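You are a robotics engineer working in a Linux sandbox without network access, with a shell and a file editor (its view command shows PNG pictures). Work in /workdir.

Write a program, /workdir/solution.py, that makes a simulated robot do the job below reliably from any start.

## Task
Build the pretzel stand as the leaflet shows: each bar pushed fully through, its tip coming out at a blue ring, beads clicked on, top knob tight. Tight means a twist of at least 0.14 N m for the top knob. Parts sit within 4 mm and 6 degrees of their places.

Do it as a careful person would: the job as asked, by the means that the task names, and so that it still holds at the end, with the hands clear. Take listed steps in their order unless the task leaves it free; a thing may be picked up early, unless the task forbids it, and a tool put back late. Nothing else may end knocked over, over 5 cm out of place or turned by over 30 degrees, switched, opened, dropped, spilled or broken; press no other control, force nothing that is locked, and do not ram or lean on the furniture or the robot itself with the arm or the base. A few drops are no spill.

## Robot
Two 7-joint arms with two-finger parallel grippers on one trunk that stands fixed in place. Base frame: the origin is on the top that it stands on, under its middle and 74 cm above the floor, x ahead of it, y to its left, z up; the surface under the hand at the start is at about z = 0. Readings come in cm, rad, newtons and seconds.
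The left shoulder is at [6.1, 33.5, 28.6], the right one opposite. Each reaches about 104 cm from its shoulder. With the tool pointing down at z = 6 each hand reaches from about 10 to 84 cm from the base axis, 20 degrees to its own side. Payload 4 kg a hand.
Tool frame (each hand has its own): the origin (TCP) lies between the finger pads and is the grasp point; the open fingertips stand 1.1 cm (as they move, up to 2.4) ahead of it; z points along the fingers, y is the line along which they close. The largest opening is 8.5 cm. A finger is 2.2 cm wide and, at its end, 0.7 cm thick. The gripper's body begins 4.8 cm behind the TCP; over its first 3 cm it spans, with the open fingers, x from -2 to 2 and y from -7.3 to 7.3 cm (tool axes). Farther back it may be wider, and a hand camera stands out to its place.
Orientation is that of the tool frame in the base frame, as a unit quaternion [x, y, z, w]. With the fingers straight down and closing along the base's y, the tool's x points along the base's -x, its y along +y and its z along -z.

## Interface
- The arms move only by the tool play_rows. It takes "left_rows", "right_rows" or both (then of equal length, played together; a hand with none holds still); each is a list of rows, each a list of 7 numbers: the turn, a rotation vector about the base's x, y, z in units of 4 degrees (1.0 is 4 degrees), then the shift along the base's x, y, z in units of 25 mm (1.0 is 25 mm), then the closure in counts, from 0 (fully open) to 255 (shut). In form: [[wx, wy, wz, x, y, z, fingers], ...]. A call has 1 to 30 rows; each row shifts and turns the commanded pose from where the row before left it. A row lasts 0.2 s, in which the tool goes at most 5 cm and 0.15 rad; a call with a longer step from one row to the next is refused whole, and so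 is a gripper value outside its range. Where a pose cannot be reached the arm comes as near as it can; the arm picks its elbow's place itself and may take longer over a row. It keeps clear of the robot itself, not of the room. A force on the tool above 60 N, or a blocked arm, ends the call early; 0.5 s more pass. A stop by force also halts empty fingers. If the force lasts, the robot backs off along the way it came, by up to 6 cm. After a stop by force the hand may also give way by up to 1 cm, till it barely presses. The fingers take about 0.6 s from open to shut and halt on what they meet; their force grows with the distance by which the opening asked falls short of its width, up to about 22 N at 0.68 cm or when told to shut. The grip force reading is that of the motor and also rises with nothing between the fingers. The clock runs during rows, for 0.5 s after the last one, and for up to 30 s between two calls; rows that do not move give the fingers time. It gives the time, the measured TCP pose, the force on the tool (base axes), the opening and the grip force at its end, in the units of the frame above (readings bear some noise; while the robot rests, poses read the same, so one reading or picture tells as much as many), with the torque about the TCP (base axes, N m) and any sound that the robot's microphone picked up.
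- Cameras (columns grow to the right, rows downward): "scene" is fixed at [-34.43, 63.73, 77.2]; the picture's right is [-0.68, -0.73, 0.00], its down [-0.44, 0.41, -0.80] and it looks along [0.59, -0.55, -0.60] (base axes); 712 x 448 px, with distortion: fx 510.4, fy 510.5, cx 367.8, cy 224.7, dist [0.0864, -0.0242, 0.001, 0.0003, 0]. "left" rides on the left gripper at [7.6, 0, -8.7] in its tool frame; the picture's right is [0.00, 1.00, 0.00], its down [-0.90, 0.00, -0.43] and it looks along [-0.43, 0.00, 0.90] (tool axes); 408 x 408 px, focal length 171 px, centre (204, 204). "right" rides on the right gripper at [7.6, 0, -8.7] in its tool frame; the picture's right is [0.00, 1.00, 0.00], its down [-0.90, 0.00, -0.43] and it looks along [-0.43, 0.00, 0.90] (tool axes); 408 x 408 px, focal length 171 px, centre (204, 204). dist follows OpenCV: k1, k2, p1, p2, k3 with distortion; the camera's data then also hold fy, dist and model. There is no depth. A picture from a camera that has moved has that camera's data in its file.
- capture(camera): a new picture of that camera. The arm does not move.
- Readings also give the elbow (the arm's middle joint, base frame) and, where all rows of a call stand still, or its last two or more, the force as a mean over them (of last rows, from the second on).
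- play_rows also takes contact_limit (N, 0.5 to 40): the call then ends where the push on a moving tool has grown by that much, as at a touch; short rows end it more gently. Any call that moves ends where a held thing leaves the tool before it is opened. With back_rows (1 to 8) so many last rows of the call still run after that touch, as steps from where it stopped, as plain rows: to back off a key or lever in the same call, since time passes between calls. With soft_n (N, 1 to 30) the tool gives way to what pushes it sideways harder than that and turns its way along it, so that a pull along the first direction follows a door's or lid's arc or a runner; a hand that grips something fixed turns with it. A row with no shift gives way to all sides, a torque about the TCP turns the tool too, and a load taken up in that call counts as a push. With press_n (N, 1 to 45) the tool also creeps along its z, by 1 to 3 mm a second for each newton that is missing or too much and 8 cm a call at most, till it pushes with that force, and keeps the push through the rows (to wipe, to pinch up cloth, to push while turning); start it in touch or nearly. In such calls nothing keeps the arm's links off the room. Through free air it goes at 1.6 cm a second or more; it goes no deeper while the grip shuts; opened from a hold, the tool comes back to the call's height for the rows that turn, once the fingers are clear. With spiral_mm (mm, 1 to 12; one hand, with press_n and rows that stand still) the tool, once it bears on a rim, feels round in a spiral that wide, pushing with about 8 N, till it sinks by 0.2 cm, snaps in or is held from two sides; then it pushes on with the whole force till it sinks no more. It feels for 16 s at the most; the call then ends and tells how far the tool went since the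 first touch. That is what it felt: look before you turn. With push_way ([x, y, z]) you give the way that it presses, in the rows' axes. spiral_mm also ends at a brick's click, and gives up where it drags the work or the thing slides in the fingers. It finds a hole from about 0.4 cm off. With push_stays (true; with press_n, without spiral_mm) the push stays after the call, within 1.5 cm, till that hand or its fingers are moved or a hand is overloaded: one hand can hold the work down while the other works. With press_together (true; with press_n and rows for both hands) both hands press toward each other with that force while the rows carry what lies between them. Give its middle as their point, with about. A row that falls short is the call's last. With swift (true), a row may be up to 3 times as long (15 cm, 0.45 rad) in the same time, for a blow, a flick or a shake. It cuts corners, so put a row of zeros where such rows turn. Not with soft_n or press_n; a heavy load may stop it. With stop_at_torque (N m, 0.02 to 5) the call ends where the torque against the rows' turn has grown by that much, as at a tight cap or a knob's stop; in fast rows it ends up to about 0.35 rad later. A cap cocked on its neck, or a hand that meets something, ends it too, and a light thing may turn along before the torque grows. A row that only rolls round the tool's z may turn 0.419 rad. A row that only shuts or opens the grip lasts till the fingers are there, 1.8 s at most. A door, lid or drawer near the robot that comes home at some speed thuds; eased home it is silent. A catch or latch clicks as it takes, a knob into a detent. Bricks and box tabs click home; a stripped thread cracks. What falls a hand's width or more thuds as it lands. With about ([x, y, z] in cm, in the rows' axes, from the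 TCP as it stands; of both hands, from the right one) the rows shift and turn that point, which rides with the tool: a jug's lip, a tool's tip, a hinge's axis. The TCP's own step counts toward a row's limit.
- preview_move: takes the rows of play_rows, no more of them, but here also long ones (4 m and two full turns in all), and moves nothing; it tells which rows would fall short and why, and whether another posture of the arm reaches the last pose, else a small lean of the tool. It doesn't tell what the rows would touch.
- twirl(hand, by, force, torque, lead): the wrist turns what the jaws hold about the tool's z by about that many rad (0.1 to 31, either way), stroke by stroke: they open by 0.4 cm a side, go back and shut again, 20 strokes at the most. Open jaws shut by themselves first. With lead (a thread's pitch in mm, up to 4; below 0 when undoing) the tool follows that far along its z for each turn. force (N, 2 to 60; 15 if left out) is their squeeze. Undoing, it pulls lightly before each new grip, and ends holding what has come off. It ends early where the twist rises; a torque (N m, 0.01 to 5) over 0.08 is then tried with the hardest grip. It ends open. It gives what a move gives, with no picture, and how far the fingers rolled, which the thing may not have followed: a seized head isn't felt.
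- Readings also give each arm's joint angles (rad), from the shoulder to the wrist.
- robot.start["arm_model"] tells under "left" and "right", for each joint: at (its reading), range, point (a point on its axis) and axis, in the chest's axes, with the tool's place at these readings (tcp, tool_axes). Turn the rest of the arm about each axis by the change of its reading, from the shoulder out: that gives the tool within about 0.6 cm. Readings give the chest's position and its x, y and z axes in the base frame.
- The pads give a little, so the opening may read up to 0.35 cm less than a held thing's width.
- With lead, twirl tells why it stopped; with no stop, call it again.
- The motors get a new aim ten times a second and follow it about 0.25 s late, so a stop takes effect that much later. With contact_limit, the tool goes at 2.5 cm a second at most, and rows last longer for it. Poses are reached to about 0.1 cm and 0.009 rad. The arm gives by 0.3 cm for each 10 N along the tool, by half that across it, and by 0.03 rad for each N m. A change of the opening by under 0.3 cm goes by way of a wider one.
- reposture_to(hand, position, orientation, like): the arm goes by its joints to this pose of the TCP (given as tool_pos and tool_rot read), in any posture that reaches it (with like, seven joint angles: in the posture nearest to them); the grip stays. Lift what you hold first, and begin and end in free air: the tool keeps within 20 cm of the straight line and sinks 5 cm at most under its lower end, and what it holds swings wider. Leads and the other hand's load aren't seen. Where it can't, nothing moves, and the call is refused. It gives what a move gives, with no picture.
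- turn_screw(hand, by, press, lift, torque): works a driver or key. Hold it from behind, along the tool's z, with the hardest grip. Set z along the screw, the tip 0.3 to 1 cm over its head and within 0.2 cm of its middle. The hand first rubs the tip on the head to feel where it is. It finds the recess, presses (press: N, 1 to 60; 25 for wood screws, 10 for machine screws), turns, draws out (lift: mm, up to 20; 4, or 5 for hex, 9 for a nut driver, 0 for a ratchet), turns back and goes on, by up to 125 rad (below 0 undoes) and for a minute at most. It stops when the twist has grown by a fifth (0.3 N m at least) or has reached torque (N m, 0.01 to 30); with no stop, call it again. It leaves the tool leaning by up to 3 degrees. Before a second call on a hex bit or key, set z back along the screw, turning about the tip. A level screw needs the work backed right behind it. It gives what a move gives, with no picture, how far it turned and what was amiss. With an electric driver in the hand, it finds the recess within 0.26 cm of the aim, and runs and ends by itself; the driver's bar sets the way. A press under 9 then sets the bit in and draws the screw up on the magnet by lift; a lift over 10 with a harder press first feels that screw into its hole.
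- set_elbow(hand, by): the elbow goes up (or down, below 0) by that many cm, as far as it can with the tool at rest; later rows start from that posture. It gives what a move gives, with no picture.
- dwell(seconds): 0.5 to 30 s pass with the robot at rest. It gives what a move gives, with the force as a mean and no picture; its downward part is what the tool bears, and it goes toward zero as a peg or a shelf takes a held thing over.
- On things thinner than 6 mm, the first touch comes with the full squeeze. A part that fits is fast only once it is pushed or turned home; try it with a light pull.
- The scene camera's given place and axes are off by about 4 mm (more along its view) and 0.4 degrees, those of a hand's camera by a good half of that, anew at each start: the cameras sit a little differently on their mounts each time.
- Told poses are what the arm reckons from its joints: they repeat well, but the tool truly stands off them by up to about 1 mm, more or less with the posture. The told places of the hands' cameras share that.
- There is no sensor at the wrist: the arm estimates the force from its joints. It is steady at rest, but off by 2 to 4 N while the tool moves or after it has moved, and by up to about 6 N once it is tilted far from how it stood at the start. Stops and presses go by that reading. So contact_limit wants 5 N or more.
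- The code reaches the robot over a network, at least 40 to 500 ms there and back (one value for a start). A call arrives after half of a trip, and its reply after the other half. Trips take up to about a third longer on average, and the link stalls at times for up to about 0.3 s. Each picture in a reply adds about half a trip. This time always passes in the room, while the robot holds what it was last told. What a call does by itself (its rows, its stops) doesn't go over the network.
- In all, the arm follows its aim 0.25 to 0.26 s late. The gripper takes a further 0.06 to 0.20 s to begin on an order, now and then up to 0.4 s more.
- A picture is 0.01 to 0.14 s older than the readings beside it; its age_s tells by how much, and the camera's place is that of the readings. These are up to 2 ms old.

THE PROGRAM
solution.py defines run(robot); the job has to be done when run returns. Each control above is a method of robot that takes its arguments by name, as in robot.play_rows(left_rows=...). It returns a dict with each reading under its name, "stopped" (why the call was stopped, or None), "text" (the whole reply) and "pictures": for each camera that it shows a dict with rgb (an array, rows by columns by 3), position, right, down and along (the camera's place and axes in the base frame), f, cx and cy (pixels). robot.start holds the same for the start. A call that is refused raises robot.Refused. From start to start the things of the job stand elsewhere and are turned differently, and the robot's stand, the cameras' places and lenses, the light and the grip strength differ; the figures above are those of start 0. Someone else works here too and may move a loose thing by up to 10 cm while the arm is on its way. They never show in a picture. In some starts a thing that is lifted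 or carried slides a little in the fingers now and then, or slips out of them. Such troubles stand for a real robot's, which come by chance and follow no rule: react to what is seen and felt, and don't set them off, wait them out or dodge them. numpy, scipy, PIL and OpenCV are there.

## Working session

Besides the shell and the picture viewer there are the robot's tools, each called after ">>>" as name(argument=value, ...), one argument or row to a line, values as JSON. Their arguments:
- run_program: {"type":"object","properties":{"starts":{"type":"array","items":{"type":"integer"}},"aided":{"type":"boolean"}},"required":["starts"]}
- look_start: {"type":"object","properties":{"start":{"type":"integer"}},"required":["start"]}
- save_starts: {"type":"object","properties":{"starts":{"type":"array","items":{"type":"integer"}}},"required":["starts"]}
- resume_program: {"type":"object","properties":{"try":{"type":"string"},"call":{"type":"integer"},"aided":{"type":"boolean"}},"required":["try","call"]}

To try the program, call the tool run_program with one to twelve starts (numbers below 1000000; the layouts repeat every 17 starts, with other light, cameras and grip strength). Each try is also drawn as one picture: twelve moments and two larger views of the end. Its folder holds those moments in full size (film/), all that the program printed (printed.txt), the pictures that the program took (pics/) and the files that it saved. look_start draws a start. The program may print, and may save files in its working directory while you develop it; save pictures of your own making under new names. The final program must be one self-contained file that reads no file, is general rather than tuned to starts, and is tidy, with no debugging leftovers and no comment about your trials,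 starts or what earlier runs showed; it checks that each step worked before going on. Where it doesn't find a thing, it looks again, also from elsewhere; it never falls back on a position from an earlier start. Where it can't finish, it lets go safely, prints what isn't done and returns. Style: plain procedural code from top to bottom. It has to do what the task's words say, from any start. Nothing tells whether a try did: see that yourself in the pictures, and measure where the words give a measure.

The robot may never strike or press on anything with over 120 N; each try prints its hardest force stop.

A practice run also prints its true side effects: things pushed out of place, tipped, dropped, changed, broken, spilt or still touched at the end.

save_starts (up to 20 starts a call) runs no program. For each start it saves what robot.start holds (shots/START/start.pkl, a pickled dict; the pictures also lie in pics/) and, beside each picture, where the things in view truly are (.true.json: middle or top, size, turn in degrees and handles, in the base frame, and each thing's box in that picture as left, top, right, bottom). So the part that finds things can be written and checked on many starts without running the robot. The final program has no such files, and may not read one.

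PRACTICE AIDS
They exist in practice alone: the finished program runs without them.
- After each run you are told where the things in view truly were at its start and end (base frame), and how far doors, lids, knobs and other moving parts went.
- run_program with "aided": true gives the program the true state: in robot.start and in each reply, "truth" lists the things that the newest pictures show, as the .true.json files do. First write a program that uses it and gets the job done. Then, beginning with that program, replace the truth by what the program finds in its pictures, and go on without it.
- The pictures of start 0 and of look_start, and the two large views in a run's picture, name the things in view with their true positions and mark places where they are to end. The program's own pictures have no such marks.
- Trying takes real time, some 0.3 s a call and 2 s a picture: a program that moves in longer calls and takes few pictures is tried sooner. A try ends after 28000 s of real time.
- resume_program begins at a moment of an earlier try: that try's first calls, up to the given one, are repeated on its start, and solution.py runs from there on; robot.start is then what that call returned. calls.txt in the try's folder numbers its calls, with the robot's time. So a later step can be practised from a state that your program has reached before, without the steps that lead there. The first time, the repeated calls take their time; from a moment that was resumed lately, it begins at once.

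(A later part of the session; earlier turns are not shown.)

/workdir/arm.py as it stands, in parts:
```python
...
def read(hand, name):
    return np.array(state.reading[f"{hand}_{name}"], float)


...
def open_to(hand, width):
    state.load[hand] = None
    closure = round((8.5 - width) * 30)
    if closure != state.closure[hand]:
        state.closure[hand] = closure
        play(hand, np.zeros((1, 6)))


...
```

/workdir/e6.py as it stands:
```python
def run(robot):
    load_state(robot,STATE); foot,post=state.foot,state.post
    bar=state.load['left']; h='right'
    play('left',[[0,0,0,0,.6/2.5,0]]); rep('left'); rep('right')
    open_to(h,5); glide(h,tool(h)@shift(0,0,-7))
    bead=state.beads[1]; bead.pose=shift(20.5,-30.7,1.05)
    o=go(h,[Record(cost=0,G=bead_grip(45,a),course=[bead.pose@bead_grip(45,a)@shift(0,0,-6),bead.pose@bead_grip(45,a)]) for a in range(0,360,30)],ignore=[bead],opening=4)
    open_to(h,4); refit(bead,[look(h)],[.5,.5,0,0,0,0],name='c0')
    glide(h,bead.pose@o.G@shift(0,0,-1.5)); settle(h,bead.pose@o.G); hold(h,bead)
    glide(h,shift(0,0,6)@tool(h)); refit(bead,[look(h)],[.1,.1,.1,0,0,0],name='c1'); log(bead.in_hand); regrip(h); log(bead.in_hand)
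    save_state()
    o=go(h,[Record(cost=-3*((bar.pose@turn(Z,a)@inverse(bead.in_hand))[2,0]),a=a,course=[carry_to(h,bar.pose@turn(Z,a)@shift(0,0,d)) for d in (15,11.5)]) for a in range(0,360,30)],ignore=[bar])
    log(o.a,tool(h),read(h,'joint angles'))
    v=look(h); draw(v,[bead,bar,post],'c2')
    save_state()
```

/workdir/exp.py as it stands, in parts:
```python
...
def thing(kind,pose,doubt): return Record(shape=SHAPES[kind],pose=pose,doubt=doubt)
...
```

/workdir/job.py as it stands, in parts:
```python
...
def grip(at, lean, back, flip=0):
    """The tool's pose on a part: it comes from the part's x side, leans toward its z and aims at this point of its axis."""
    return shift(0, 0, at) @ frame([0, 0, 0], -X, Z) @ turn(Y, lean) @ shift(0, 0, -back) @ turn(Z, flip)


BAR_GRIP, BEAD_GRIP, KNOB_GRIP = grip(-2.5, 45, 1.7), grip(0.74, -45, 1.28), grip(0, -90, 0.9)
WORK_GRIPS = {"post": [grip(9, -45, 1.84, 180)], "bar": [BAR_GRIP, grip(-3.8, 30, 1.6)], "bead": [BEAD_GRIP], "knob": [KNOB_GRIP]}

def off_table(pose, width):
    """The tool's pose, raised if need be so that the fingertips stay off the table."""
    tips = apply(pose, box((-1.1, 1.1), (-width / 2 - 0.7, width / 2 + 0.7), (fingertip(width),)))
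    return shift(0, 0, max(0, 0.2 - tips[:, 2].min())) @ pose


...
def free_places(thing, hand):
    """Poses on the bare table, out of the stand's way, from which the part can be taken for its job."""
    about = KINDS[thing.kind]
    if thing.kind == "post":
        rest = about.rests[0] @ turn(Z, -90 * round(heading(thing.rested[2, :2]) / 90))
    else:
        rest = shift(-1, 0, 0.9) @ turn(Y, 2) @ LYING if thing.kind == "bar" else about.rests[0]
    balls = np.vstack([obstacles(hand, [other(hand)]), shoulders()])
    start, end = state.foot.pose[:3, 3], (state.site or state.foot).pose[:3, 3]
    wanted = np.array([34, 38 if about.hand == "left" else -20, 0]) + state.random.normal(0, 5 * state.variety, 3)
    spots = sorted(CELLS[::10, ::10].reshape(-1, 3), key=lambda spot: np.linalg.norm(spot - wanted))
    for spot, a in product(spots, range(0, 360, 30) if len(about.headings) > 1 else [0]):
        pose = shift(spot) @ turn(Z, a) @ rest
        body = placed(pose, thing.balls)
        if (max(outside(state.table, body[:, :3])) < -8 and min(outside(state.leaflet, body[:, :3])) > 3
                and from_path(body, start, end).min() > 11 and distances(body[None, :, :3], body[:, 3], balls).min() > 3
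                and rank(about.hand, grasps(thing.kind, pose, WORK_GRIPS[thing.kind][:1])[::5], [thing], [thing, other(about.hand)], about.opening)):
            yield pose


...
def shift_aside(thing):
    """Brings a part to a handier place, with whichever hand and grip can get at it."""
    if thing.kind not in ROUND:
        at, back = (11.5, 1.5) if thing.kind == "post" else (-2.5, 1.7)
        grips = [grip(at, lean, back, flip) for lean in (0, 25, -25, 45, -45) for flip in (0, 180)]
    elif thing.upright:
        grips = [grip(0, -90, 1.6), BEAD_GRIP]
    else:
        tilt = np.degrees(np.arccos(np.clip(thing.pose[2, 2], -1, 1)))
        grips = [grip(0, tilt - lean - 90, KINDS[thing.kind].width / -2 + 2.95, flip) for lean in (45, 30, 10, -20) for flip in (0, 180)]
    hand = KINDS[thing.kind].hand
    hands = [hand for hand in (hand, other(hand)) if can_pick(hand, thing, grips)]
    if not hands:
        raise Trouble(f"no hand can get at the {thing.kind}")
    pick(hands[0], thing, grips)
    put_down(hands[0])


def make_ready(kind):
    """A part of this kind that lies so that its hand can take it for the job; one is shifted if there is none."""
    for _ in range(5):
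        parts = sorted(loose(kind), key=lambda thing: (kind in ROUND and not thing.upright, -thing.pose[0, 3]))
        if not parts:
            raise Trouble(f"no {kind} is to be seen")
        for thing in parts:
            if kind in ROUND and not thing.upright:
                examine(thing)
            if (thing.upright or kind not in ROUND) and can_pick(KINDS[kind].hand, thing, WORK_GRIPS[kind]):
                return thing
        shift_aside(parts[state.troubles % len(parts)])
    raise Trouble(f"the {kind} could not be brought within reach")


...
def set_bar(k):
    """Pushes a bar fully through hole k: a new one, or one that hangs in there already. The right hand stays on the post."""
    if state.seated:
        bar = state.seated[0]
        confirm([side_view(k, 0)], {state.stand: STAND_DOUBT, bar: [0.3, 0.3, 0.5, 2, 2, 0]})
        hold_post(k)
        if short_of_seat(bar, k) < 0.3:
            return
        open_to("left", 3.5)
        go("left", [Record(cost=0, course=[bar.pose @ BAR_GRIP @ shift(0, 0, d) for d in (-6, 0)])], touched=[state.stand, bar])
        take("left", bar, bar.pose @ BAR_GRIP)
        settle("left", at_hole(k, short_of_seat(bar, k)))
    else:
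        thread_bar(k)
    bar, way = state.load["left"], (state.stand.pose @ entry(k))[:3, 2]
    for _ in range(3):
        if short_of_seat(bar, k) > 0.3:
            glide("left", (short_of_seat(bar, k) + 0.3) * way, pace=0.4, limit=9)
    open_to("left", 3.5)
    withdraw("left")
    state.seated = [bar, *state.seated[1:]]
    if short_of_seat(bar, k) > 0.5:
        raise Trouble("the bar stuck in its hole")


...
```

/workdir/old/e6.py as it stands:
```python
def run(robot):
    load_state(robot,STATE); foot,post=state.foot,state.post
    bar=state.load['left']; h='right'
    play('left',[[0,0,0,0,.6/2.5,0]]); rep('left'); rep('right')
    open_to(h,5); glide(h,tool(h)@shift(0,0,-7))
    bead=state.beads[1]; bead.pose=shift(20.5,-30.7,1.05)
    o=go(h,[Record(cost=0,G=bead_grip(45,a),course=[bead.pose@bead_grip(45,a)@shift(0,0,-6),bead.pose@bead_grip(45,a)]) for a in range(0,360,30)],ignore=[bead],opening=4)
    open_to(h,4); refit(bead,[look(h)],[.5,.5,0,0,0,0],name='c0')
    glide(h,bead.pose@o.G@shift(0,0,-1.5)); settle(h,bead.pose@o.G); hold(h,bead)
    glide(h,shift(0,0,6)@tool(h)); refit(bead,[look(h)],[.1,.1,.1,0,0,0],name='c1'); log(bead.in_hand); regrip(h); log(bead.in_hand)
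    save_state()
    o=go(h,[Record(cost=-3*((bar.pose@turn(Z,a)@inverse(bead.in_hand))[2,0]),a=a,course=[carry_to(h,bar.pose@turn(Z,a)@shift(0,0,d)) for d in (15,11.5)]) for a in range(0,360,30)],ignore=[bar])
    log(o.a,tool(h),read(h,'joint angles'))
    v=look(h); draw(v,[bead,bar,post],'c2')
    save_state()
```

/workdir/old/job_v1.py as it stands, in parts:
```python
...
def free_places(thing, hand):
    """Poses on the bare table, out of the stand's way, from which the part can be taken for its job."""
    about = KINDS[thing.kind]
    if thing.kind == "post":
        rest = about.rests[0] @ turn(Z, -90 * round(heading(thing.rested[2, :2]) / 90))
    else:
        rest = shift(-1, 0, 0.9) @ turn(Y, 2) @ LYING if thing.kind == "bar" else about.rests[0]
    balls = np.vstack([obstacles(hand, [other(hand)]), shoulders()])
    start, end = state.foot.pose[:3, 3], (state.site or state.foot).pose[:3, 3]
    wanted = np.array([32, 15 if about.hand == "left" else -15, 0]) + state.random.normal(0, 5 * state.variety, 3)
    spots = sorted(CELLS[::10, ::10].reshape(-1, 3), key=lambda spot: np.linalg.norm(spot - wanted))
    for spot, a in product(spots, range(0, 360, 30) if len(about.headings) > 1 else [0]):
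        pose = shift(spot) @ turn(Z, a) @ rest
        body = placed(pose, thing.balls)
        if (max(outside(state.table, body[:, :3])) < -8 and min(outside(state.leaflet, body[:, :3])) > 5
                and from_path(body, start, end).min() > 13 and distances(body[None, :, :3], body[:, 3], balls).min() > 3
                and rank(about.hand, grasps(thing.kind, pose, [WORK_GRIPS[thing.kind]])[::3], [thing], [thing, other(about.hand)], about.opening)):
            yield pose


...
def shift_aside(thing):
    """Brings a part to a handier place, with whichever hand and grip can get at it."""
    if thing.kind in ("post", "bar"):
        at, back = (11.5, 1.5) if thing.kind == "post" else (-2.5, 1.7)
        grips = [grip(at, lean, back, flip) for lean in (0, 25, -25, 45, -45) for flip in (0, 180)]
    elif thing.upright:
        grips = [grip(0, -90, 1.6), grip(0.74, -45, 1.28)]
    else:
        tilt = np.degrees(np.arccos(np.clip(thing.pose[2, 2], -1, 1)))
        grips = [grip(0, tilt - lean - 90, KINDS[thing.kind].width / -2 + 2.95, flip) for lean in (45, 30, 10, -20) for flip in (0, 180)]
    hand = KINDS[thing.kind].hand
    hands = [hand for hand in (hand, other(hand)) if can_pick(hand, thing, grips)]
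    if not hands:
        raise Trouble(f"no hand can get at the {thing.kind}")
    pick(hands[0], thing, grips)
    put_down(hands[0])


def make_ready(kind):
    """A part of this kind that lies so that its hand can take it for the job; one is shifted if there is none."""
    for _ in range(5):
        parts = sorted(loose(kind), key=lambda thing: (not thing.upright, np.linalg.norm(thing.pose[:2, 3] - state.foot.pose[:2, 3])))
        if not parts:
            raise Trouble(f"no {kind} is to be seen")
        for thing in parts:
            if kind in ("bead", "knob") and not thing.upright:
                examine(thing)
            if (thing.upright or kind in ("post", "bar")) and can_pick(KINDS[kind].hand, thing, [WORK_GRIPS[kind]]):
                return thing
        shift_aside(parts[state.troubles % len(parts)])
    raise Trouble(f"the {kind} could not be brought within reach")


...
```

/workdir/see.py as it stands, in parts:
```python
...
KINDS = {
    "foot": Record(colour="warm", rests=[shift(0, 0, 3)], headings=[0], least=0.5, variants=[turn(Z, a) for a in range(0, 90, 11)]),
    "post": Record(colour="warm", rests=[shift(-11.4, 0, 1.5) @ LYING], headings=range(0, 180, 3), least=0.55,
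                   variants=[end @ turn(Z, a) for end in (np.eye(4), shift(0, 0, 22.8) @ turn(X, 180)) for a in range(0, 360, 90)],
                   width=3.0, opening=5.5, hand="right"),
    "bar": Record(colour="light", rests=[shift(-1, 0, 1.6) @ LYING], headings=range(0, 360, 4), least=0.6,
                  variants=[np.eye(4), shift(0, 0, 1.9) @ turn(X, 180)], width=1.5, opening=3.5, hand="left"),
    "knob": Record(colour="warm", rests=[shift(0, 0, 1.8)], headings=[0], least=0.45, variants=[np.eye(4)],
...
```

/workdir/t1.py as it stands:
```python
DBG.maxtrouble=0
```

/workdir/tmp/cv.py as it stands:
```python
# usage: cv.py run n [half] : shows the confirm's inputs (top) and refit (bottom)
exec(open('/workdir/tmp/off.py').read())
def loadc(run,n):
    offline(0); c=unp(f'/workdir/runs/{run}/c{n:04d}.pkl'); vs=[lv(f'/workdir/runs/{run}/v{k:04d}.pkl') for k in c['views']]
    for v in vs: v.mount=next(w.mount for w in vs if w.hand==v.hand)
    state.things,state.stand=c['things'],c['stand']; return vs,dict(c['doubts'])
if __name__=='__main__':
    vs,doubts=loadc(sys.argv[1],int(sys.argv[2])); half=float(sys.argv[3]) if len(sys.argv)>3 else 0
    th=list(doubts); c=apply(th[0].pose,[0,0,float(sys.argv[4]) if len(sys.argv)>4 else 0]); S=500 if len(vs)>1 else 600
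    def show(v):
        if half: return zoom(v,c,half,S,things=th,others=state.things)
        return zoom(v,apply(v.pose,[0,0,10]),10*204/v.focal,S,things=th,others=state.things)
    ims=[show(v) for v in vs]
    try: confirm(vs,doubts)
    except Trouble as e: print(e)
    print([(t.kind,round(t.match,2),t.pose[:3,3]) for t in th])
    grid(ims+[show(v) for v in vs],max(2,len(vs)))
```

>>> run_program(
  starts=[0,2,3,5],
  aided=true,
)

```text
start 0: the program ran to its end; ended at 366 s after 186 calls; force stops 0; side effects: ps bead1 is still touched; picture: runs/029_start0/film.png
truly, at the start (base frame, cm): round foot middle [17.7, -1.7, 1.5], turned -162.0 degrees; square post middle [47.1, -15.6, 1.5], turned -71.0 degrees; hanging bar middle [20.7, 25.3, 2.0], turned -177.0 degrees; hanging bar middle [25.7, 25.5, 2.0], turned 3.0 degrees; hanging bar middle [30.9, 25.8, 2.0], turned 3.0 degrees; hanging bar middle [36.1, 26.0, 2.0], turned 3.0 degrees; end bead middle [31.1, -10.7, 1.1], turned 108.0 degrees; end bead middle [20.5, -30.7, 1.1], turned 48.0 degrees; end bead middle [12.7, -24.9, 1.1], turned 81.0 degrees; end bead middle [14.6, -34.6, 1.1], turned -177.0 degrees; top knob middle [35.6, -31.7, 1.8], turned -75.0 degrees; leaflet middle [56.2, 36.7, 13.3], turned -91.0 degrees; bar rest middle [28.4, 26.1, 1.0], turned -87.0 degrees
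truly, at the end (base frame, cm): round foot middle [37.2, 1.7, 1.5], turned -92.0 degrees; square post middle [37.1, 1.7, 14.9], turned -91.0 degrees; hanging bar middle [20.5, 25.2, 2.0], turned 3.0 degrees; hanging bar middle [25.6, 25.5, 2.0], turned 3.0 degrees; hanging bar middle [30.8, 25.8, 2.0], turned 3.0 degrees; hanging bar middle [37.1, 2.2, 13.5], turned -23.0 degrees; end bead middle [36.7, -11.9, 13.5], turned -3.0 degrees; end bead middle [20.5, -30.7, 1.1], turned 48.0 degrees; end bead middle [12.7, -24.9, 1.1], turned 81.0 degrees; end bead middle [14.6, -34.6, 1.1], turned -177.0 degrees; top knob middle [35.6, -31.7, 1.8], turned -75.0 degrees; bar rest middle [28.3, 26.1, 1.0], turned -87.0 degrees; leaflet middle [56.2, 36.7, 13.3], turned -91.0 degrees
Trouble: the bar is not where it was expected.

start 2: the program ran to its end; ended at 414 s after 230 calls; force stops 0; side effects: ps bead3 is still touched; picture: runs/029_start2/film.png
truly, at the start (base frame, cm): round foot middle [20.3, 14.4, 1.5], turned 0.0 degrees; square post middle [42.9, 2.6, 1.5], turned -110.0 degrees; hanging bar middle [18.4, 37.1, 2.0], turned 174.0 degrees; hanging bar middle [23.4, 36.6, 2.0], turned -6.0 degrees; hanging bar middle [28.6, 36.0, 2.0], turned -6.0 degrees; hanging bar middle [33.7, 35.4, 2.0], turned -6.0 degrees; end bead middle [14.5, -5.7, 1.1], turned -14.0 degrees; end bead middle [21.5, -18.4, 1.1], turned 100.0 degrees; end bead middle [32.6, -17.5, 1.1], turned -66.0 degrees; end bead middle [16.4, -22.2, 1.1], turned 153.0 degrees; top knob middle [29.1, -6.5, 1.8], turned 60.0 degrees; leaflet middle [59.2, 48.2, 13.3], turned -83.0 degrees; bar rest middle [26.1, 36.7, 1.0], turned -96.0 degrees
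truly, at the end (base frame, cm): round foot middle [37.1, 4.0, 1.5], turned 179.0 degrees; square post middle [37.1, 4.0, 14.9], turned -90.0 degrees; hanging bar middle [18.4, 37.1, 2.0], turned 174.0 degrees; hanging bar middle [23.4, 36.6, 2.0], turned -6.0 degrees; hanging bar middle [28.6, 36.0, 2.0], turned -6.0 degrees; hanging bar middle [37.1, 4.5, 13.5], turned -15.0 degrees; end bead middle [14.5, -5.7, 1.1], turned -14.0 degrees; end bead middle [21.5, -18.4, 1.1], turned 100.0 degrees; end bead middle [37.3, -9.8, 13.7], turned 37.0 degrees; end bead middle [16.4, -22.2, 1.1], turned 153.0 degrees; top knob middle [29.1, -6.5, 1.8], turned 60.0 degrees; bar rest middle [26.1, 36.7, 1.0], turned -96.0 degrees; leaflet middle [59.2, 48.2, 13.3], turned -83.0 degrees
Trouble: the bar is not where it was expected.

start 3: the program ran to its end; ended at 230 s after 123 calls; force stops 0; side effects: ps rest is still touched; picture: runs/029_start3/film.png
truly, at the start (base frame, cm): round foot middle [16.1, -7.3, 1.5], turned 166.0 degrees; square post middle [43.5, -17.0, 1.5], turned -79.0 degrees; hanging bar middle [26.1, 24.9, 2.0], turned -172.0 degrees; hanging bar middle [31.1, 25.5, 2.0], turned 7.0 degrees; hanging bar middle [36.2, 26.2, 2.0], turned 7.0 degrees; hanging bar middle [41.4, 26.9, 2.0], turned 7.0 degrees; end bead middle [35.3, -12.6, 1.1], turned -44.0 degrees; end bead middle [33.1, -34.2, 1.1], turned -35.0 degrees; end bead middle [18.1, -30.4, 1.1], turned 19.0 degrees; end bead middle [38.3, -40.8, 1.1], turned 19.0 degrees; top knob middle [32.6, -23.8, 1.8], turned -135.0 degrees; bar rest middle [33.7, 26.3, 1.0], turned -83.0 degrees; leaflet middle [60.1, 33.0, 13.3], turned -94.0 degrees
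truly, at the end (base frame, cm): round foot middle [34.9, 1.9, 1.5], turned -92.0 degrees; square post middle [34.9, 1.9, 14.9], turned -90.0 degrees; hanging bar middle [26.1, 24.7, 2.0], turned -173.0 degrees; hanging bar middle [31.1, 25.3, 2.0], turned 7.0 degrees; hanging bar middle [36.3, 26.0, 2.0], turned 7.0 degrees; hanging bar middle [41.4, 26.7, 2.0], turned 7.0 degrees; end bead middle [35.3, -12.6, 1.1], turned -44.0 degrees; end bead middle [33.1, -34.2, 1.1], turned -35.0 degrees; end bead middle [18.1, -30.4, 1.1], turned 19.0 degrees; end bead middle [38.3, -40.8, 1.1], turned 19.0 degrees; top knob middle [32.6, -23.8, 1.8], turned -135.0 degrees; bar rest middle [33.7, 26.1, 1.0], turned -83.0 degrees; leaflet middle [60.1, 33.0, 13.3], turned -94.0 degrees
Trouble: the left hand was stopped on its way.

start 5: the program ran to its end; ended at 360 s after 189 calls; force stops 0; side effects: ps bead3 is still touched; picture: runs/029_start5/film.png
truly, at the start (base frame, cm): round foot middle [22.4, -11.7, 1.5], turned 149.0 degrees; square post middle [46.0, -24.0, 1.5], turned -96.0 degrees; hanging bar middle [20.0, 29.3, 2.0], turned 148.0 degrees; hanging bar middle [24.3, 26.6, 2.0], turned -32.0 degrees; hanging bar middle [28.7, 23.9, 2.0], turned -32.0 degrees; hanging bar middle [33.1, 21.1, 2.0], turned -32.0 degrees; end bead middle [22.4, -26.7, 1.1], turned -87.0 degrees; end bead middle [24.3, -31.8, 1.1], turned 175.0 degrees; end bead middle [34.2, -44.0, 1.1], turned -102.0 degrees; end bead middle [28.2, -39.0, 1.1], turned 149.0 degrees; top knob middle [38.2, -22.7, 1.8], turned -75.0 degrees; leaflet middle [57.6, 28.2, 13.3], turned -85.0 degrees
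truly, at the end (base frame, cm): round foot middle [35.1, 1.8, 1.5], turned -92.0 degrees; square post middle [35.1, 1.7, 14.9], turned -91.0 degrees; hanging bar middle [20.0, 29.3, 2.0], turned 148.0 degrees; hanging bar middle [24.3, 26.6, 2.0], turned -32.0 degrees; hanging bar middle [28.7, 23.9, 2.0], turned -32.0 degrees; hanging bar middle [35.2, 2.3, 13.5], turned -8.0 degrees; end bead middle [22.4, -26.7, 1.1], turned -87.0 degrees; end bead middle [24.3, -31.8, 1.1], turned 175.0 degrees; end bead middle [35.1, -11.6, 13.6], turned -1.0 degrees; end bead middle [28.2, -39.0, 1.1], turned 149.0 degrees; top knob middle [38.2, -22.7, 1.8], turned -75.0 degrees; bar rest middle [26.8, 25.6, 1.0], turned -122.0 degrees; leaflet middle [57.6, 28.2, 13.3], turned -85.0 degrees
Trouble: the bar is not where it was expected.
```

```bash
cd /workdir && grep -A30 'set_bar 0' runs/029_start0/log.txt | cut -c1-220; grep -A30 'set_bar 0' runs/029_start3/log.txt | cut -c1-220; tail -5 runs/029_start3/calls.log | cut -c1-200; python3 tmp/cv.py 029_start0 186
```

```text
109 - set_bar 0 t 220.7 cpu 34 real 439
114   confirm pick [114]  | bar m1.00 [36.02 27.01  2.01] d[-0.06  0.06 -0.05] r[ 0.2 -0.1 -0. ] E[-0.03  0.08 -0.  ]
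120   confirm pick [120]  | bar m0.94 [36.04 26.93  7.96] d[-0.07  0.07  0.09] r[-0.  -1.2 -0. ] E[-0.01  0.   -0.07]
128   confirm thread_bar [127, 128]  | bar m0.97 [37.27 18.56 13.55] d[ 0.06 -0.   -0.03] r[ 0.   1.1 -0. ] E[-0.04  0.03 -0.03] | post m1.00 [37.21  1.89  3.  ] d[-0.09 -0.03 -0.01] r[-0.2 -0.1 -0.8] E[-0.03 -0.03 -0.05
133   confirm thread_bar [132, 133]  | bar m0.99 [37.44 16.14 13.61] d[ 0.02  0.   -0.02] r[-0.1  0.   0. ] E[-0.07  0.02  0.01] | post m1.00 [37.17  1.89  3.  ] d[ 0.    0.04 -0.  ] r[ 0.  -0.  -0.5] E[-0.07 -0.03 -0.05
142   confirm thread_bar [142]  | bar m0.98 [37.45 16.14 13.5 ] d[-0. -0.  0.] r[ 0.1 -0.   0. ] E[-0.08  0.01 -0.  ] | post m1.00 [37.12  1.87  3.  ] d[-0.03  0.05  0.  ] r[-0.1  0.   0. ] E[-0.05 -0.06 -0.05]
150 - push_along left 6 t 294.1 cpu 35 real 614
163   ! glide<push_along<build_level l F [0.8, 2.4, 0.8] {'stopped': "stopped in row 11 (left hand): the force on the tool changed by as much as was asked; the commanded pose now lies on 
172   confirm pick [172]  | bead m1.00 [ 31.05 -10.66   1.05] d[ 0.02  0.06 -0.  ] r[-0. -0.  0.] E[-0.05  0.04 -0.05]
178   confirm pick [178]  | bead m0.65 [ 31.12 -10.67   6.86] d[-0.   -0.04 -0.2 ] r[ 0. -0.  0.] E[ 0.02  0.03 -0.24]
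178 - set_bead bar bead t 350.1 cpu 36 real 757
186   confirm set_bead [182, 186]  | bar m0.00 [37.1   3.35 13.5 ] d[ 0. -0.  0.] r[-0. -0.  0.] E[-0.03  0.22  0.  ]
186 TROUBLE the bar is not where it was expected ['set_bead:1351', 'confirm:1571', 'confirm:930']
186 STOPPED
186 END t 365.1 cpu 36 real 799 troubles 1
114 - set_bar 0 t 207.1 cpu 32 real 411
121   confirm pick [121]  | bar m0.99 [41.42 27.94  2.08] d[ 0.11  0.   -0.1 ] r[ 0.1 -1.  -0. ] E[0.15 0.12 0.07]
123   ! glide<move<settle l F [2.6, -0.5, 2.0] {'stopped': "stopped in row 2 (left hand): the force on the tool changed by as much as was asked; the commanded pose now lies on t
123 TROUBLE the left hand was stopped on its way ['pick:1010', 'take:992', 'settle:576', 'move:568']
123 STOPPED
123 END t 230.3 cpu 32 real 446 troubles 1
118 try_to_go<go<pick l 219.3 [39.96, 35.11, 21.21] F [1.1, -0.3, 1.7] T [-0.04, 0.03, -0.18] op 3.48 q [-0.42, 0.3, -0.0, 1.94, -0.43, 1.12, 0.59]  
119 try_to_go<go<pick l 222.9 [40.99, 34.92, 14.88] F [0.8, -0.1, 1.8] T [0.01, 0.07, 0.0] op 3.48 q [-0.48, 0.44, -0.02, 2.02, -0.57, 0.96, 1.56]  
120 try_to_go<go<pick l 226.5 [40.43, 35.43, 8.45] F [1.2, -1.0, 0.5] T [0.24, 0.05, -0.25] op 3.48 q [-0.54, 0.6, -0.04, 2.1, -0.69, 0.79, 2.52]  
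122 glide<move<take l 228.6 [40.58, 33.76, 5.72] F [1.3, -0.4, 1.5] T [-0.01, 0.1, -0.14] op 3.48 q [-0.52, 0.65, -0.09, 2.14, -0.76, 0.66, 2.56] {'contact_limit': 15} 
123 glide<move<settle l 230.3 [40.76, 33.01, 4.57] F [2.6, -0.5, 2.0] T [0.2, 0.35, -0.27] op 3.48 q [-0.51, 0.68, -0.11, 2.15, -0.78, 0.62, 2.57] {'contact_limit': 15} {'stopped': "stopped in row 2 (
the bar is not where it was expected
[('bar', 0.0, array([37.1 ,  3.35, 13.5 ]))]
```

View /workdir/tmp/a.png

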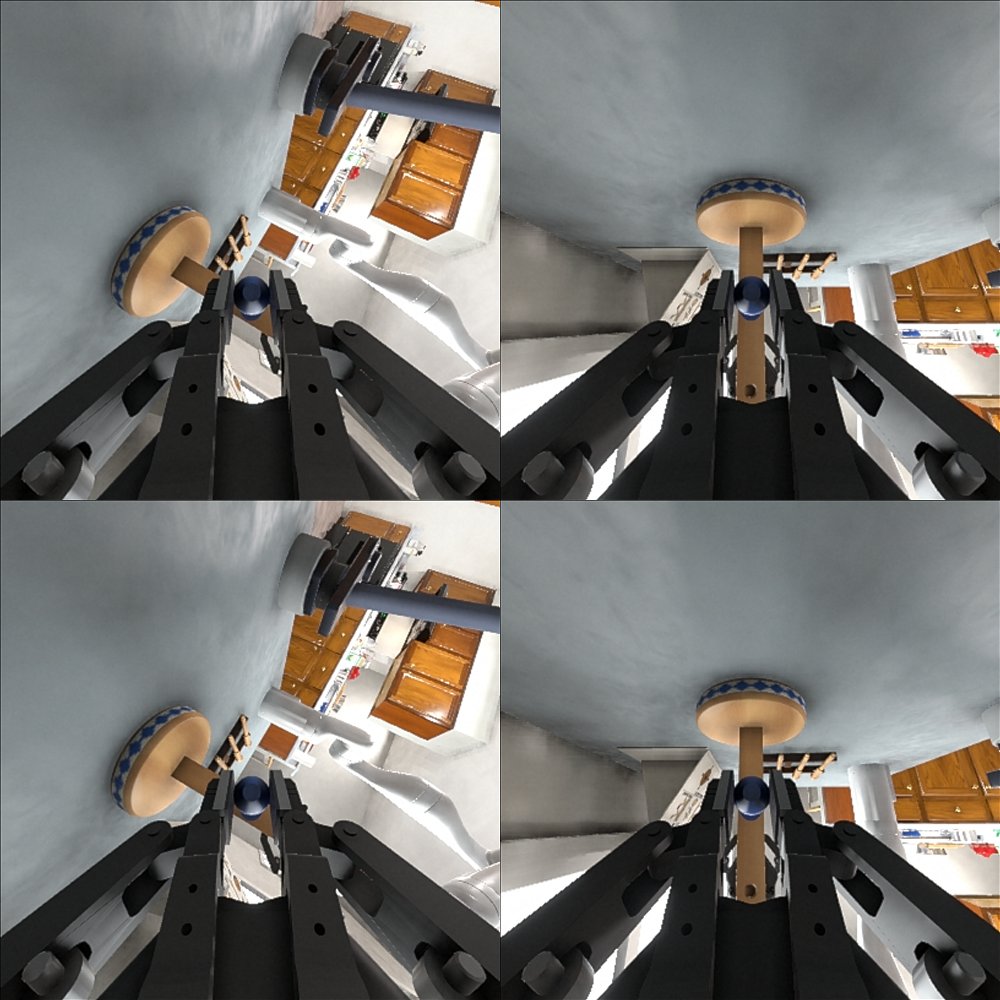

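```bash
cd /workdir && grep -n -i 'bead' e6.py e7.py e8.py | cut -c1-260 | head -40
```

```text
e6.py:6:    bead=state.beads[1]; bead.pose=shift(20.5,-30.7,1.05)
e6.py:7:    o=go(h,[Record(cost=0,G=bead_grip(45,a),course=[bead.pose@bead_grip(45,a)@shift(0,0,-6),bead.pose@bead_grip(45,a)]) for a in range(0,360,30)],ignore=[bead],opening=4)
e6.py:8:    open_to(h,4); refit(bead,[look(h)],[.5,.5,0,0,0,0],name='c0')
e6.py:9:    glide(h,bead.pose@o.G@shift(0,0,-1.5)); settle(h,bead.pose@o.G); hold(h,bead)
e6.py:10:    glide(h,shift(0,0,6)@tool(h)); refit(bead,[look(h)],[.1,.1,.1,0,0,0],name='c1'); log(bead.in_hand); regrip(h); log(bead.in_hand)
e6.py:12:    o=go(h,[Record(cost=-3*((bar.pose@turn(Z,a)@inverse(bead.in_hand))[2,0]),a=a,course=[carry_to(h,bar.pose@turn(Z,a)@shift(0,0,d)) for d in (15,11.5)]) for a in range(0,360,30)],ignore=[bar])
e6.py:14:    v=look(h); draw(v,[bead,bar,post],'c2')
e7.py:3:    bar=state.load['left']; h='right'; bead=state.load[h]
e7.py:4:    state.load[h]=None; bead.pose=shift(36.7,-26.1,1.1); open_to(h,4)
e7.py:6:        try: v=watch(h,bead.pose[:3,3],[az,az+20,az-20],[el],(17,20))
e7.py:8:    log(truths(call('capture',camera=h),'bead'))
e7.py:9:    bead=state.beads[2]; fetch_bead(bead)
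e7.py:10:    o=go(h,[Record(cost=-3*((bar.pose@turn(Z,a)@inverse(bead.in_hand))[2,0]),a=a,course=[carry_to(h,bar.pose@turn(Z,a)@shift(0,0,d)) for d in (15,11.5)]) for a in range(0,360,30)],ignore=[bar])
e7.py:17:            glide(h,axis@turn(Z,a*part)@inverse(axis)@home); c=new_thing('bead',bead.pose.copy()); refit(c,[look(h)],[.1,.1,.1,0,0,0]); log('inhand',(inverse(tool(h))@c.pose)[:3,3],read(h,'opening'))
e7.py:21:    B=lambda dx,dz,d: frame(tip+b.pose[:3,2]*(1.05-d)+dx*X+dz*Z,b.pose[:3,2],bead.pose[:3,0])
e7.py:24:        settle(h,carry_to(h,B(dx,0,-.5))); log('off',bead.pose[:3,3]-B(0,0,0)[:3,3]); rep(h); rep('left')
e7.py:25:        glide(h,shift(-1.7*b.pose[:3,2])@tool(h),0.15,contact_limit=6); log('in',bead.pose[:3,3]-B(0,0,0)[:3,3]); rep(h); rep('left')
e7.py:26:        draw(look(h),[bead],f'o{dx}')
e7.py:27:        if (B(0,0,0)[:3,3]-bead.pose[:3,3])@b.pose[:3,2]>0.55: break
e7.py:30:        stay(h,3,press_n=f,push_way=(-b.pose[:3,2]).tolist()); log('press',f,bead.pose[:3,3]-B(0,0,0)[:3,3]); rep(h); rep('left')
e7.py:31:    draw(look(h),[bead],'on'); save_state()
e8.py:3:    bar=state.load['left']; h='right'; bead=state.load[h]
e8.py:6:    post.pose=frame([35.8,.15,3],Z,level(88.7)); foot.pose=post.pose.copy(); bar.pose=post.pose@entry(0); bead.pose=bar.pose@shift(0,0,11.5)
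e8.py:19:    refit(post,vs,[.3,.3,0,.3,.3,2],[foot,bar,bead,knob]); refit(knob,vs,[.2,.2,.2,0,0,0],[post,foot,bar,bead],name='k1'); log(knob.in_hand[:3,3]); regrip(h); log(knob.in_hand[:3,3])
```

```bash
cd /workdir && grep -n -A4 'def bead_grip\|def fetch_bead\|def bar_grip' *.py old/*.py | cut -c1-240 | head -40; sed -n 11,23p e7.py | cut -c1-330; ls runs/02[0-4]_start0/*.png | tr '\n' ' '
```

```text
e3lib.py:48:def bead_grip(t,az):
e3lib.py-49-    s,u={0:(1.57,0),30:(1.8,.47),45:(1.8,.52)}[t]
e3lib.py-50-    z=np.array([np.sin(np.radians(t)),0,-np.cos(np.radians(t))]); x=np.array([z[2],0,-z[0]])
e3lib.py-51-    return turn(Z,az)@frame(-s*z-u*x,z,x)
e3lib.py-52-def truths(r,name): return [t for t in (r.get('truth') or []) if name in t['name']] if not isinstance(r.get('truth'),dict) else [t for t in r['truth']['things'] if name in t['name']]
e3lib.py:53:def fetch_bead(bead,t=45,h='right'):
e3lib.py-54-    o=go(h,[Record(cost=0,G=bead_grip(t,a),course=[bead.pose@bead_grip(t,a)@shift(0,0,-6),bead.pose@bead_grip(t,a)]) for a in range(0,360,30)],ignore=[bead],opening=4)
e3lib.py-55-    open_to(h,4); refit(bead,[look(h)],[.5,.5,0,0,0,0])
e3lib.py-56-    glide(h,bead.pose@o.G@shift(0,0,-1.5)); settle(h,bead.pose@o.G); hold(h,bead)
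e3lib.py-57-    glide(h,shift(0,0,6)@tool(h)); refit(bead,[look(h)],[.1,.1,.1,0,0,0]); regrip(h); log(bead.in_hand[:3,3])
--
old/e3lib.py:48:def bead_grip(t,az):
old/e3lib.py-49-    s,u={0:(1.57,0),30:(1.8,.47),45:(1.8,.52)}[t]
old/e3lib.py-50-    z=np.array([np.sin(np.radians(t)),0,-np.cos(np.radians(t))]); x=np.array([z[2],0,-z[0]])
old/e3lib.py-51-    return turn(Z,az)@frame(-s*z-u*x,z,x)
old/e3lib.py-52-def truths(r,name): return [t for t in (r.get('truth') or []) if name in t['name']] if not isinstance(r.get('truth'),dict) else [t for t in r['truth']['things'] if name in t['name']]
old/e3lib.py:53:def fetch_bead(bead,t=45,h='right'):
old/e3lib.py-54-    o=go(h,[Record(cost=0,G=bead_grip(t,a),course=[bead.pose@bead_grip(t,a)@shift(0,0,-6),bead.pose@bead_grip(t,a)]) for a in range(0,360,30)],ignore=[bead],opening=4)
old/e3lib.py-55-    open_to(h,4); refit(bead,[look(h)],[.5,.5,0,0,0,0])
old/e3lib.py-56-    glide(h,bead.pose@o.G@shift(0,0,-1.5)); settle(h,bead.pose@o.G); hold(h,bead)
old/e3lib.py-57-    glide(h,shift(0,0,6)@tool(h)); refit(bead,[look(h)],[.1,.1,.1,0,0,0]); regrip(h); log(bead.in_hand[:3,3])
    home=tool(h)
    # rolled views
    vs=[]
    for a in (-40,40):
        axis=bar.pose@shift(0,0,15); T=axis@turn(Z,a)@inverse(axis)@home
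        for part in (1,):
            glide(h,axis@turn(Z,a*part)@inverse(axis)@home); c=new_thing('bead',bead.pose.copy()); refit(c,[look(h)],[.1,.1,.1,0,0,0]); log('inhand',(inverse(tool(h))@c.pose)[:3,3],read(h,'opening'))
        log(gap(tool(h),T),read(h,'joint angles')); vs.append(look(h))
    b=new_thing('bar',bar.pose.copy()); refit(b,vs,[.3,.3,.3,1,1,0],[post,foot],name='r'); tip=apply(b.pose,[0,0,11.5]); log('tip',tip)
    glide(h,home)
    B=lambda dx,dz,d: frame(tip+b.pose[:3,2]*(1.05-d)+dx*X+dz*Z,b.pose[:3,2],bead.pose[:3,0])
    settle(h,carry_to(h,B(0,0,-.5))); save_state()
    for dx in (.45,.3,.15,0):
runs/020_start0/film.png runs/020_start0/o0.3.png runs/020_start0/o0.45.png runs/020_start0/on.png runs/020_start0/r_0.png runs/020_start0/r_1.png runs/021_start0/film.png runs/021_start0/k0_0.png runs/021_start0/s_0.png runs/021_start0/s_1.png runs/022_start0/film.png runs/023_start0/film.png runs/023_start0/k0_0.png runs/023_start0/k1_0.png runs/023_start0/k1_1.png runs/024_start0/film.png runs/024_start0/k0_0.png runs/024_start0/k1_0.png runs/024_start0/k1_1.png runs/024_start0/t0.png runs/024_start0/t1.png runs/024_start0/t2.png runs/024_start0/t3.png 
```

```bash
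cd /workdir && python3 - <<'EOF'
def rep(a,b):
    global s
    assert s.count(a)>=1,a
    s=s.replace(a,b)
s=open('job.py').read()
a=s.index('BAR_GRIP, BEAD_GRIP, KNOB_GRIP ='); b=s.index('def off_table')
s=s[:a]+'''BAR_GRIP, BEAD_GRIP, KNOB_GRIP = grip(-1.6, 45, 1.7), grip(0.74, -45, 1.28, 180), grip(0, -90, 0.9)
WORK_GRIPS = {"post": grip(9, -45, 1.84, 180), "bar": BAR_GRIP, "bead": BEAD_GRIP, "knob": KNOB_GRIP}


'''+s[b:]
rep('WORK_GRIPS[thing.kind][:1]','WORK_GRIPS[thing.kind]')
rep('WORK_GRIPS[thing.kind]','[WORK_GRIPS[thing.kind]]')
rep('WORK_GRIPS[kind]','[WORK_GRIPS[kind]]')
rep('else (-2.5, 1.7)','else (-1.6, 1.7)')
rep('grips = [grip(0, -90, 1.6), BEAD_GRIP]','grips = [grip(0, -90, 1.6), grip(0.74, -45, 1.28)]')
rep('open_to("left", 3.5)','open_to("left", KINDS["bar"].opening)')
open('job.py','w').write(s)
s=open('see.py').read()
rep('width=1.5, opening=3.5','width=1.5, opening=3.0')
open('see.py','w').write(s)
EOF
export OMP_NUM_THREADS=1 OPENBLAS_NUM_THREADS=1; (timeout 570 python3 tmp/dry.py 0 1 2 3 4 5 6 7 8 > tmp/o1.txt 2>&1 &  timeout 570 python3 tmp/dry.py 9 10 11 12 13 14 15 16 > tmp/o2.txt 2>&1; wait); cat tmp/o1.txt tmp/o2.txt | grep -v 'row short'; ./mk.sh core.py arm.py see.py job.py dbg.py t1.py
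```

```text
0 OK site (array([37.2,  1.9]), 90) calls 485 t 861 cpu 13
  - shift_aside ['knob'] 842 25
1 OK site (array([35.1,  1.9]), 90) calls 520 t 937 cpu 14
2 OK site (array([37.2,  4. ]), 90) calls 490 t 887 cpu 16
3 OK site (array([37.2, -0.2]), 90) calls 486 t 855 cpu 12
4 OK site (array([33. ,  1.9]), 90) calls 498 t 893 cpu 11
5 OK site (array([35.1,  1.9]), 90) calls 499 t 894 cpu 11
  - shift_aside ['knob'] 812 91
6 OK site (array([37.2,  6.1]), 90) calls 507 t 904 cpu 16
7 OK site (array([35.1, -2.3]), 90) calls 497 t 881 cpu 11
  - shift_aside ['bar'] 472 109
  - shift_aside ['bar'] 684 112
8 OK site (array([33. ,  1.9]), 90) calls 533 t 945 cpu 12
  - shift_aside ['bar'] 458 7
  - shift_aside ['knob'] 858 13
9 OK site (array([35.1,  1.9]), 90) calls 531 t 950 cpu 15
  - shift_aside ['post'] 4 15
10 OK site (array([30.9, 20.8]), 90) calls 495 t 865 cpu 20
  - shift_aside ['post'] 5 35
  - shift_aside ['knob'] 865 48
11 OK site (array([37.2,  4. ]), 90) calls 533 t 952 cpu 14
12 OK site (array([37.2,  4. ]), 90) calls 492 t 890 cpu 13
  - shift_aside ['bar'] 295 69
  - shift_aside ['bar'] 495 71
  - shift_aside ['bar'] 703 74
13 OK site (array([33. ,  1.9]), 90) calls 543 t 956 cpu 16
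14 OK site (array([37.2,  4. ]), 90) calls 496 t 903 cpu 13
15 OK site (array([37.2,  1.9]), 90) calls 499 t 899 cpu 12
16 OK site (array([35.1,  1.9]), 90) calls 498 t 894 cpu 10
built
```

```bash
cd /workdir && echo 'DBG.maxtrouble=1' > t1.py; ./mk.sh core.py arm.py see.py job.py dbg.py t1.py
```

```text
built
```

>>> run_program(
  starts=[1,3,8,10,11],
  aided=true,
)

```text
start 1: the program ran to its end; ended at 322 s after 182 calls; force stops 0; side effects: none; picture: runs/030_start1/film.png
truly, at the start (base frame, cm): round foot middle [24.3, -12.0, 1.5], turned -58.0 degrees; square post middle [43.0, -15.0, 1.5], turned -106.0 degrees; hanging bar middle [14.9, 27.7, 2.0], turned 174.0 degrees; hanging bar middle [19.9, 27.1, 2.0], turned -6.0 degrees; hanging bar middle [25.1, 26.6, 2.0], turned -6.0 degrees; hanging bar middle [30.3, 26.1, 2.0], turned -6.0 degrees; end bead middle [20.8, -37.2, 1.1], turned 89.0 degrees; end bead middle [34.7, -32.6, 1.1], turned 81.0 degrees; end bead middle [19.0, -48.6, 1.1], turned 61.0 degrees; end bead middle [43.8, -54.1, 1.1], turned -66.0 degrees; top knob middle [29.6, -29.4, 1.8], turned 84.0 degrees; leaflet middle [56.3, 24.6, 13.3], turned -84.0 degrees
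truly, at the end (base frame, cm): round foot middle [24.3, -12.0, 1.5], turned -58.0 degrees; square post middle [49.6, -23.2, 1.5], turned -111.0 degrees; hanging bar middle [14.9, 27.7, 2.0], turned 174.0 degrees; hanging bar middle [19.9, 27.1, 2.0], turned -6.0 degrees; hanging bar middle [25.1, 26.6, 2.0], turned -6.0 degrees; hanging bar middle [30.3, 26.1, 2.0], turned -6.0 degrees; end bead middle [20.8, -37.2, 1.1], turned 89.0 degrees; end bead middle [34.7, -32.6, 1.1], turned 81.0 degrees; end bead middle [19.0, -48.6, 1.1], turned 61.0 degrees; end bead middle [43.8, -54.1, 1.1], turned -66.0 degrees; top knob middle [29.6, -29.4, 1.8], turned 84.0 degrees; bar rest middle [22.7, 27.3, 1.0], turned -96.0 degrees; leaflet middle [56.3, 24.6, 13.3], turned -84.0 degrees
Trouble: the post did not go into the foot.
Trouble: the post is not where it was expected.

start 3: the program ran to its end; ended at 272 s after 177 calls; force stops 0; side effects: none; picture: runs/030_start3/film.png
truly, at the start (base frame, cm): round foot middle [16.1, -7.3, 1.5], turned 166.0 degrees; square post middle [43.5, -17.0, 1.5], turned -79.0 degrees; hanging bar middle [26.1, 24.9, 2.0], turned -172.0 degrees; hanging bar middle [31.1, 25.5, 2.0], turned 7.0 degrees; hanging bar middle [36.2, 26.2, 2.0], turned 7.0 degrees; hanging bar middle [41.4, 26.9, 2.0], turned 7.0 degrees; end bead middle [35.3, -12.6, 1.1], turned -44.0 degrees; end bead middle [33.1, -34.2, 1.1], turned -35.0 degrees; end bead middle [18.1, -30.4, 1.1], turned 19.0 degrees; end bead middle [38.3, -40.8, 1.1], turned 19.0 degrees; top knob middle [32.6, -23.8, 1.8], turned -135.0 degrees; bar rest middle [33.7, 26.3, 1.0], turned -83.0 degrees; leaflet middle [60.1, 33.0, 13.3], turned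 -94.0 degrees
truly, at the end (base frame, cm): round foot middle [16.2, -7.4, 1.5], turned 166.0 degrees; square post middle [46.9, -24.6, 1.5], turned 105.0 degrees; hanging bar middle [26.1, 24.9, 2.0], turned -172.0 degrees; hanging bar middle [31.1, 25.5, 2.0], turned 7.0 degrees; hanging bar middle [36.2, 26.2, 2.0], turned 7.0 degrees; hanging bar middle [41.4, 26.9, 2.0], turned 7.0 degrees; end bead middle [35.3, -12.6, 1.1], turned -44.0 degrees; end bead middle [33.1, -34.2, 1.1], turned -35.0 degrees; end bead middle [18.1, -30.4, 1.1], turned 19.0 degrees; end bead middle [38.3, -40.8, 1.1], turned 19.0 degrees; top knob middle [32.6, -23.8, 1.8], turned -135.0 degrees; bar rest middle [33.7, 26.3, 1.0], turned -83.0 degrees; leaflet middle [60.1, 33.0, 13.3], turned -94.0 degrees
Trouble: the post did not go into the foot.
Trouble: the post is not where it was expected.

start 8: the program ran to its end; ended at 272 s after 152 calls; force stops 0; side effects: none; picture: runs/030_start8/film.png
truly, at the start (base frame, cm): round foot middle [24.4, -12.2, 1.5], turned 25.0 degrees; square post middle [42.8, -21.9, 1.5], turned -68.0 degrees; hanging bar middle [19.2, 18.1, 2.0], turned -157.0 degrees; hanging bar middle [23.8, 20.1, 2.0], turned 23.0 degrees; hanging bar middle [28.6, 22.2, 2.0], turned 23.0 degrees; hanging bar middle [33.4, 24.3, 2.0], turned 23.0 degrees; end bead middle [21.8, -32.5, 1.1], turned 150.0 degrees; end bead middle [22.1, -42.6, 1.1], turned 108.0 degrees; end bead middle [27.7, -36.7, 1.1], turned -13.0 degrees; end bead middle [32.3, -58.5, 1.1], turned 122.0 degrees; top knob middle [34.1, -43.3, 1.8], turned -165.0 degrees; bar rest middle [26.1, 21.6, 1.0], turned -67.0 degrees; leaflet middle [57.5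, 28.1, 13.3], turned -91.0 degrees
truly, at the end (base frame, cm): round foot middle [24.4, -12.2, 1.5], turned 25.0 degrees; square post middle [42.8, -21.9, 1.5], turned -68.0 degrees; hanging bar middle [19.2, 18.1, 2.0], turned -157.0 degrees; hanging bar middle [23.8, 20.1, 2.0], turned 23.0 degrees; hanging bar middle [28.6, 22.2, 2.0], turned 23.0 degrees; hanging bar middle [33.4, 24.3, 2.0], turned 23.0 degrees; end bead middle [21.8, -32.5, 1.1], turned 150.0 degrees; end bead middle [22.1, -42.6, 1.1], turned 108.0 degrees; end bead middle [27.7, -36.7, 1.1], turned -13.0 degrees; end bead middle [32.3, -58.5, 1.1], turned 122.0 degrees; top knob middle [34.1, -43.3, 1.8], turned -165.0 degrees; leaflet middle [57.5, 28.1, 13.3], turned -91.0 degrees; bar rest middle [26.1, 21.6, 1.0], turned -67.0 degrees
Trouble: the foot or the post is not to be seen.
Trouble: the foot or the post is not to be seen.

start 10: the program ran to its end; ended at 380 s after 225 calls; force stops 0; side effects: ps bead1 is still touched; picture: runs/030_start10/film.png
truly, at the start (base frame, cm): round foot middle [27.6, 28.4, 1.5], turned 60.0 degrees; square post middle [27.3, 6.3, 1.5], turned -133.0 degrees; hanging bar middle [37.0, 53.4, 2.0], turned 158.0 degrees; hanging bar middle [41.7, 51.5, 2.0], turned -22.0 degrees; hanging bar middle [46.6, 49.6, 2.0], turned -22.0 degrees; hanging bar middle [51.4, 47.7, 2.0], turned -22.0 degrees; end bead middle [19.6, 12.0, 1.1], turned 60.0 degrees; end bead middle [15.1, 9.3, 1.1], turned 66.0 degrees; end bead middle [3.8, 11.6, 1.1], turned -51.0 degrees; top knob middle [10.4, 17.6, 1.8], turned 120.0 degrees; bar rest middle [44.4, 50.9, 1.0], turned -112.0 degrees; leaflet middle [69.3, 33.1, 13.3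], turned -131.0 degrees
truly, at the end (base frame, cm): round foot middle [30.7, 20.4, 1.5], turned -90.0 degrees; square post middle [30.7, 20.4, 14.9], turned -90.0 degrees; hanging bar middle [37.0, 53.4, 2.0], turned 158.0 degrees; hanging bar middle [41.7, 51.5, 2.0], turned -22.0 degrees; hanging bar middle [46.6, 49.6, 2.0], turned -22.0 degrees; hanging bar middle [30.7, 21.0, 13.5], turned -137.0 degrees; end bead middle [30.9, 7.1, 13.8], turned -179.0 degrees; end bead middle [15.1, 9.3, 1.1], turned 66.0 degrees; end bead middle [3.8, 11.6, 1.1], turned -51.0 degrees; top knob middle [10.4, 17.6, 1.8], turned 120.0 degrees; bar rest middle [44.4, 50.9, 1.0], turned -112.0 degrees; leaflet middle [69.3, 33.1, 13.3], turned -131.0 degrees
Trouble: the post is not where it was expected.
Trouble: the bar is not where it was expected.

start 11: the program ran to its end; ended at 885 s after 470 calls; force stops 0; side effects: none; picture: runs/030_start11/film.png
truly, at the start (base frame, cm): round foot middle [16.4, -0.6, 1.5], turned 146.0 degrees; square post middle [39.6, -10.9, 1.5], turned -120.0 degrees; hanging bar middle [18.2, 31.2, 2.0], turned 150.0 degrees; hanging bar middle [22.6, 28.7, 2.0], turned -30.0 degrees; hanging bar middle [27.1, 26.1, 2.0], turned -30.0 degrees; hanging bar middle [31.6, 23.5, 2.0], turned -30.0 degrees; end bead middle [24.7, -29.0, 1.1], turned 35.0 degrees; end bead middle [6.7, -20.8, 1.1], turned 123.0 degrees; end bead middle [22.8, -41.7, 1.1], turned 61.0 degrees; end bead middle [29.3, -41.6, 1.1], turned -96.0 degrees; top knob middle [17.7, -28.4, 1.8], turned -103.0 degrees; leaflet middle [55.4, 37.7, 13.3], turned -93.0 degrees; bar rest middle [25.1, 27.8, 1.0], turned -120.0 degrees
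truly, at the end (base frame, cm): round foot middle [37.1, 3.6, 1.5], turned -91.0 degrees; square post middle [37.1, 3.7, 14.9], turned -1.0 degrees; hanging bar middle [18.0, 31.2, 2.0], turned 150.0 degrees; hanging bar middle [22.5, 28.6, 2.0], turned -30.0 degrees; hanging bar middle [37.2, 5.2, 17.5], turned -24.0 degrees; hanging bar middle [36.6, 3.7, 13.5], turned 89.0 degrees; end bead middle [36.9, -10.1, 1.1], turned -13.0 degrees; end bead middle [6.7, -20.8, 1.1], turned 123.0 degrees; end bead middle [22.8, -41.7, 1.1], turned 61.0 degrees; end bead middle [47.2, 3.4, 13.5], turned 89.0 degrees; top knob middle [17.7, -28.4, 1.8], turned -103.0 degrees; bar rest middle [25.0, 27.7, 1.0], turned -120.0 degrees; leaflet middle [55.4, 37.7, 13.3], turned -93.0 degrees
Trouble: the bead has not clicked home.
Trouble: the bead is not where it was expected.
```

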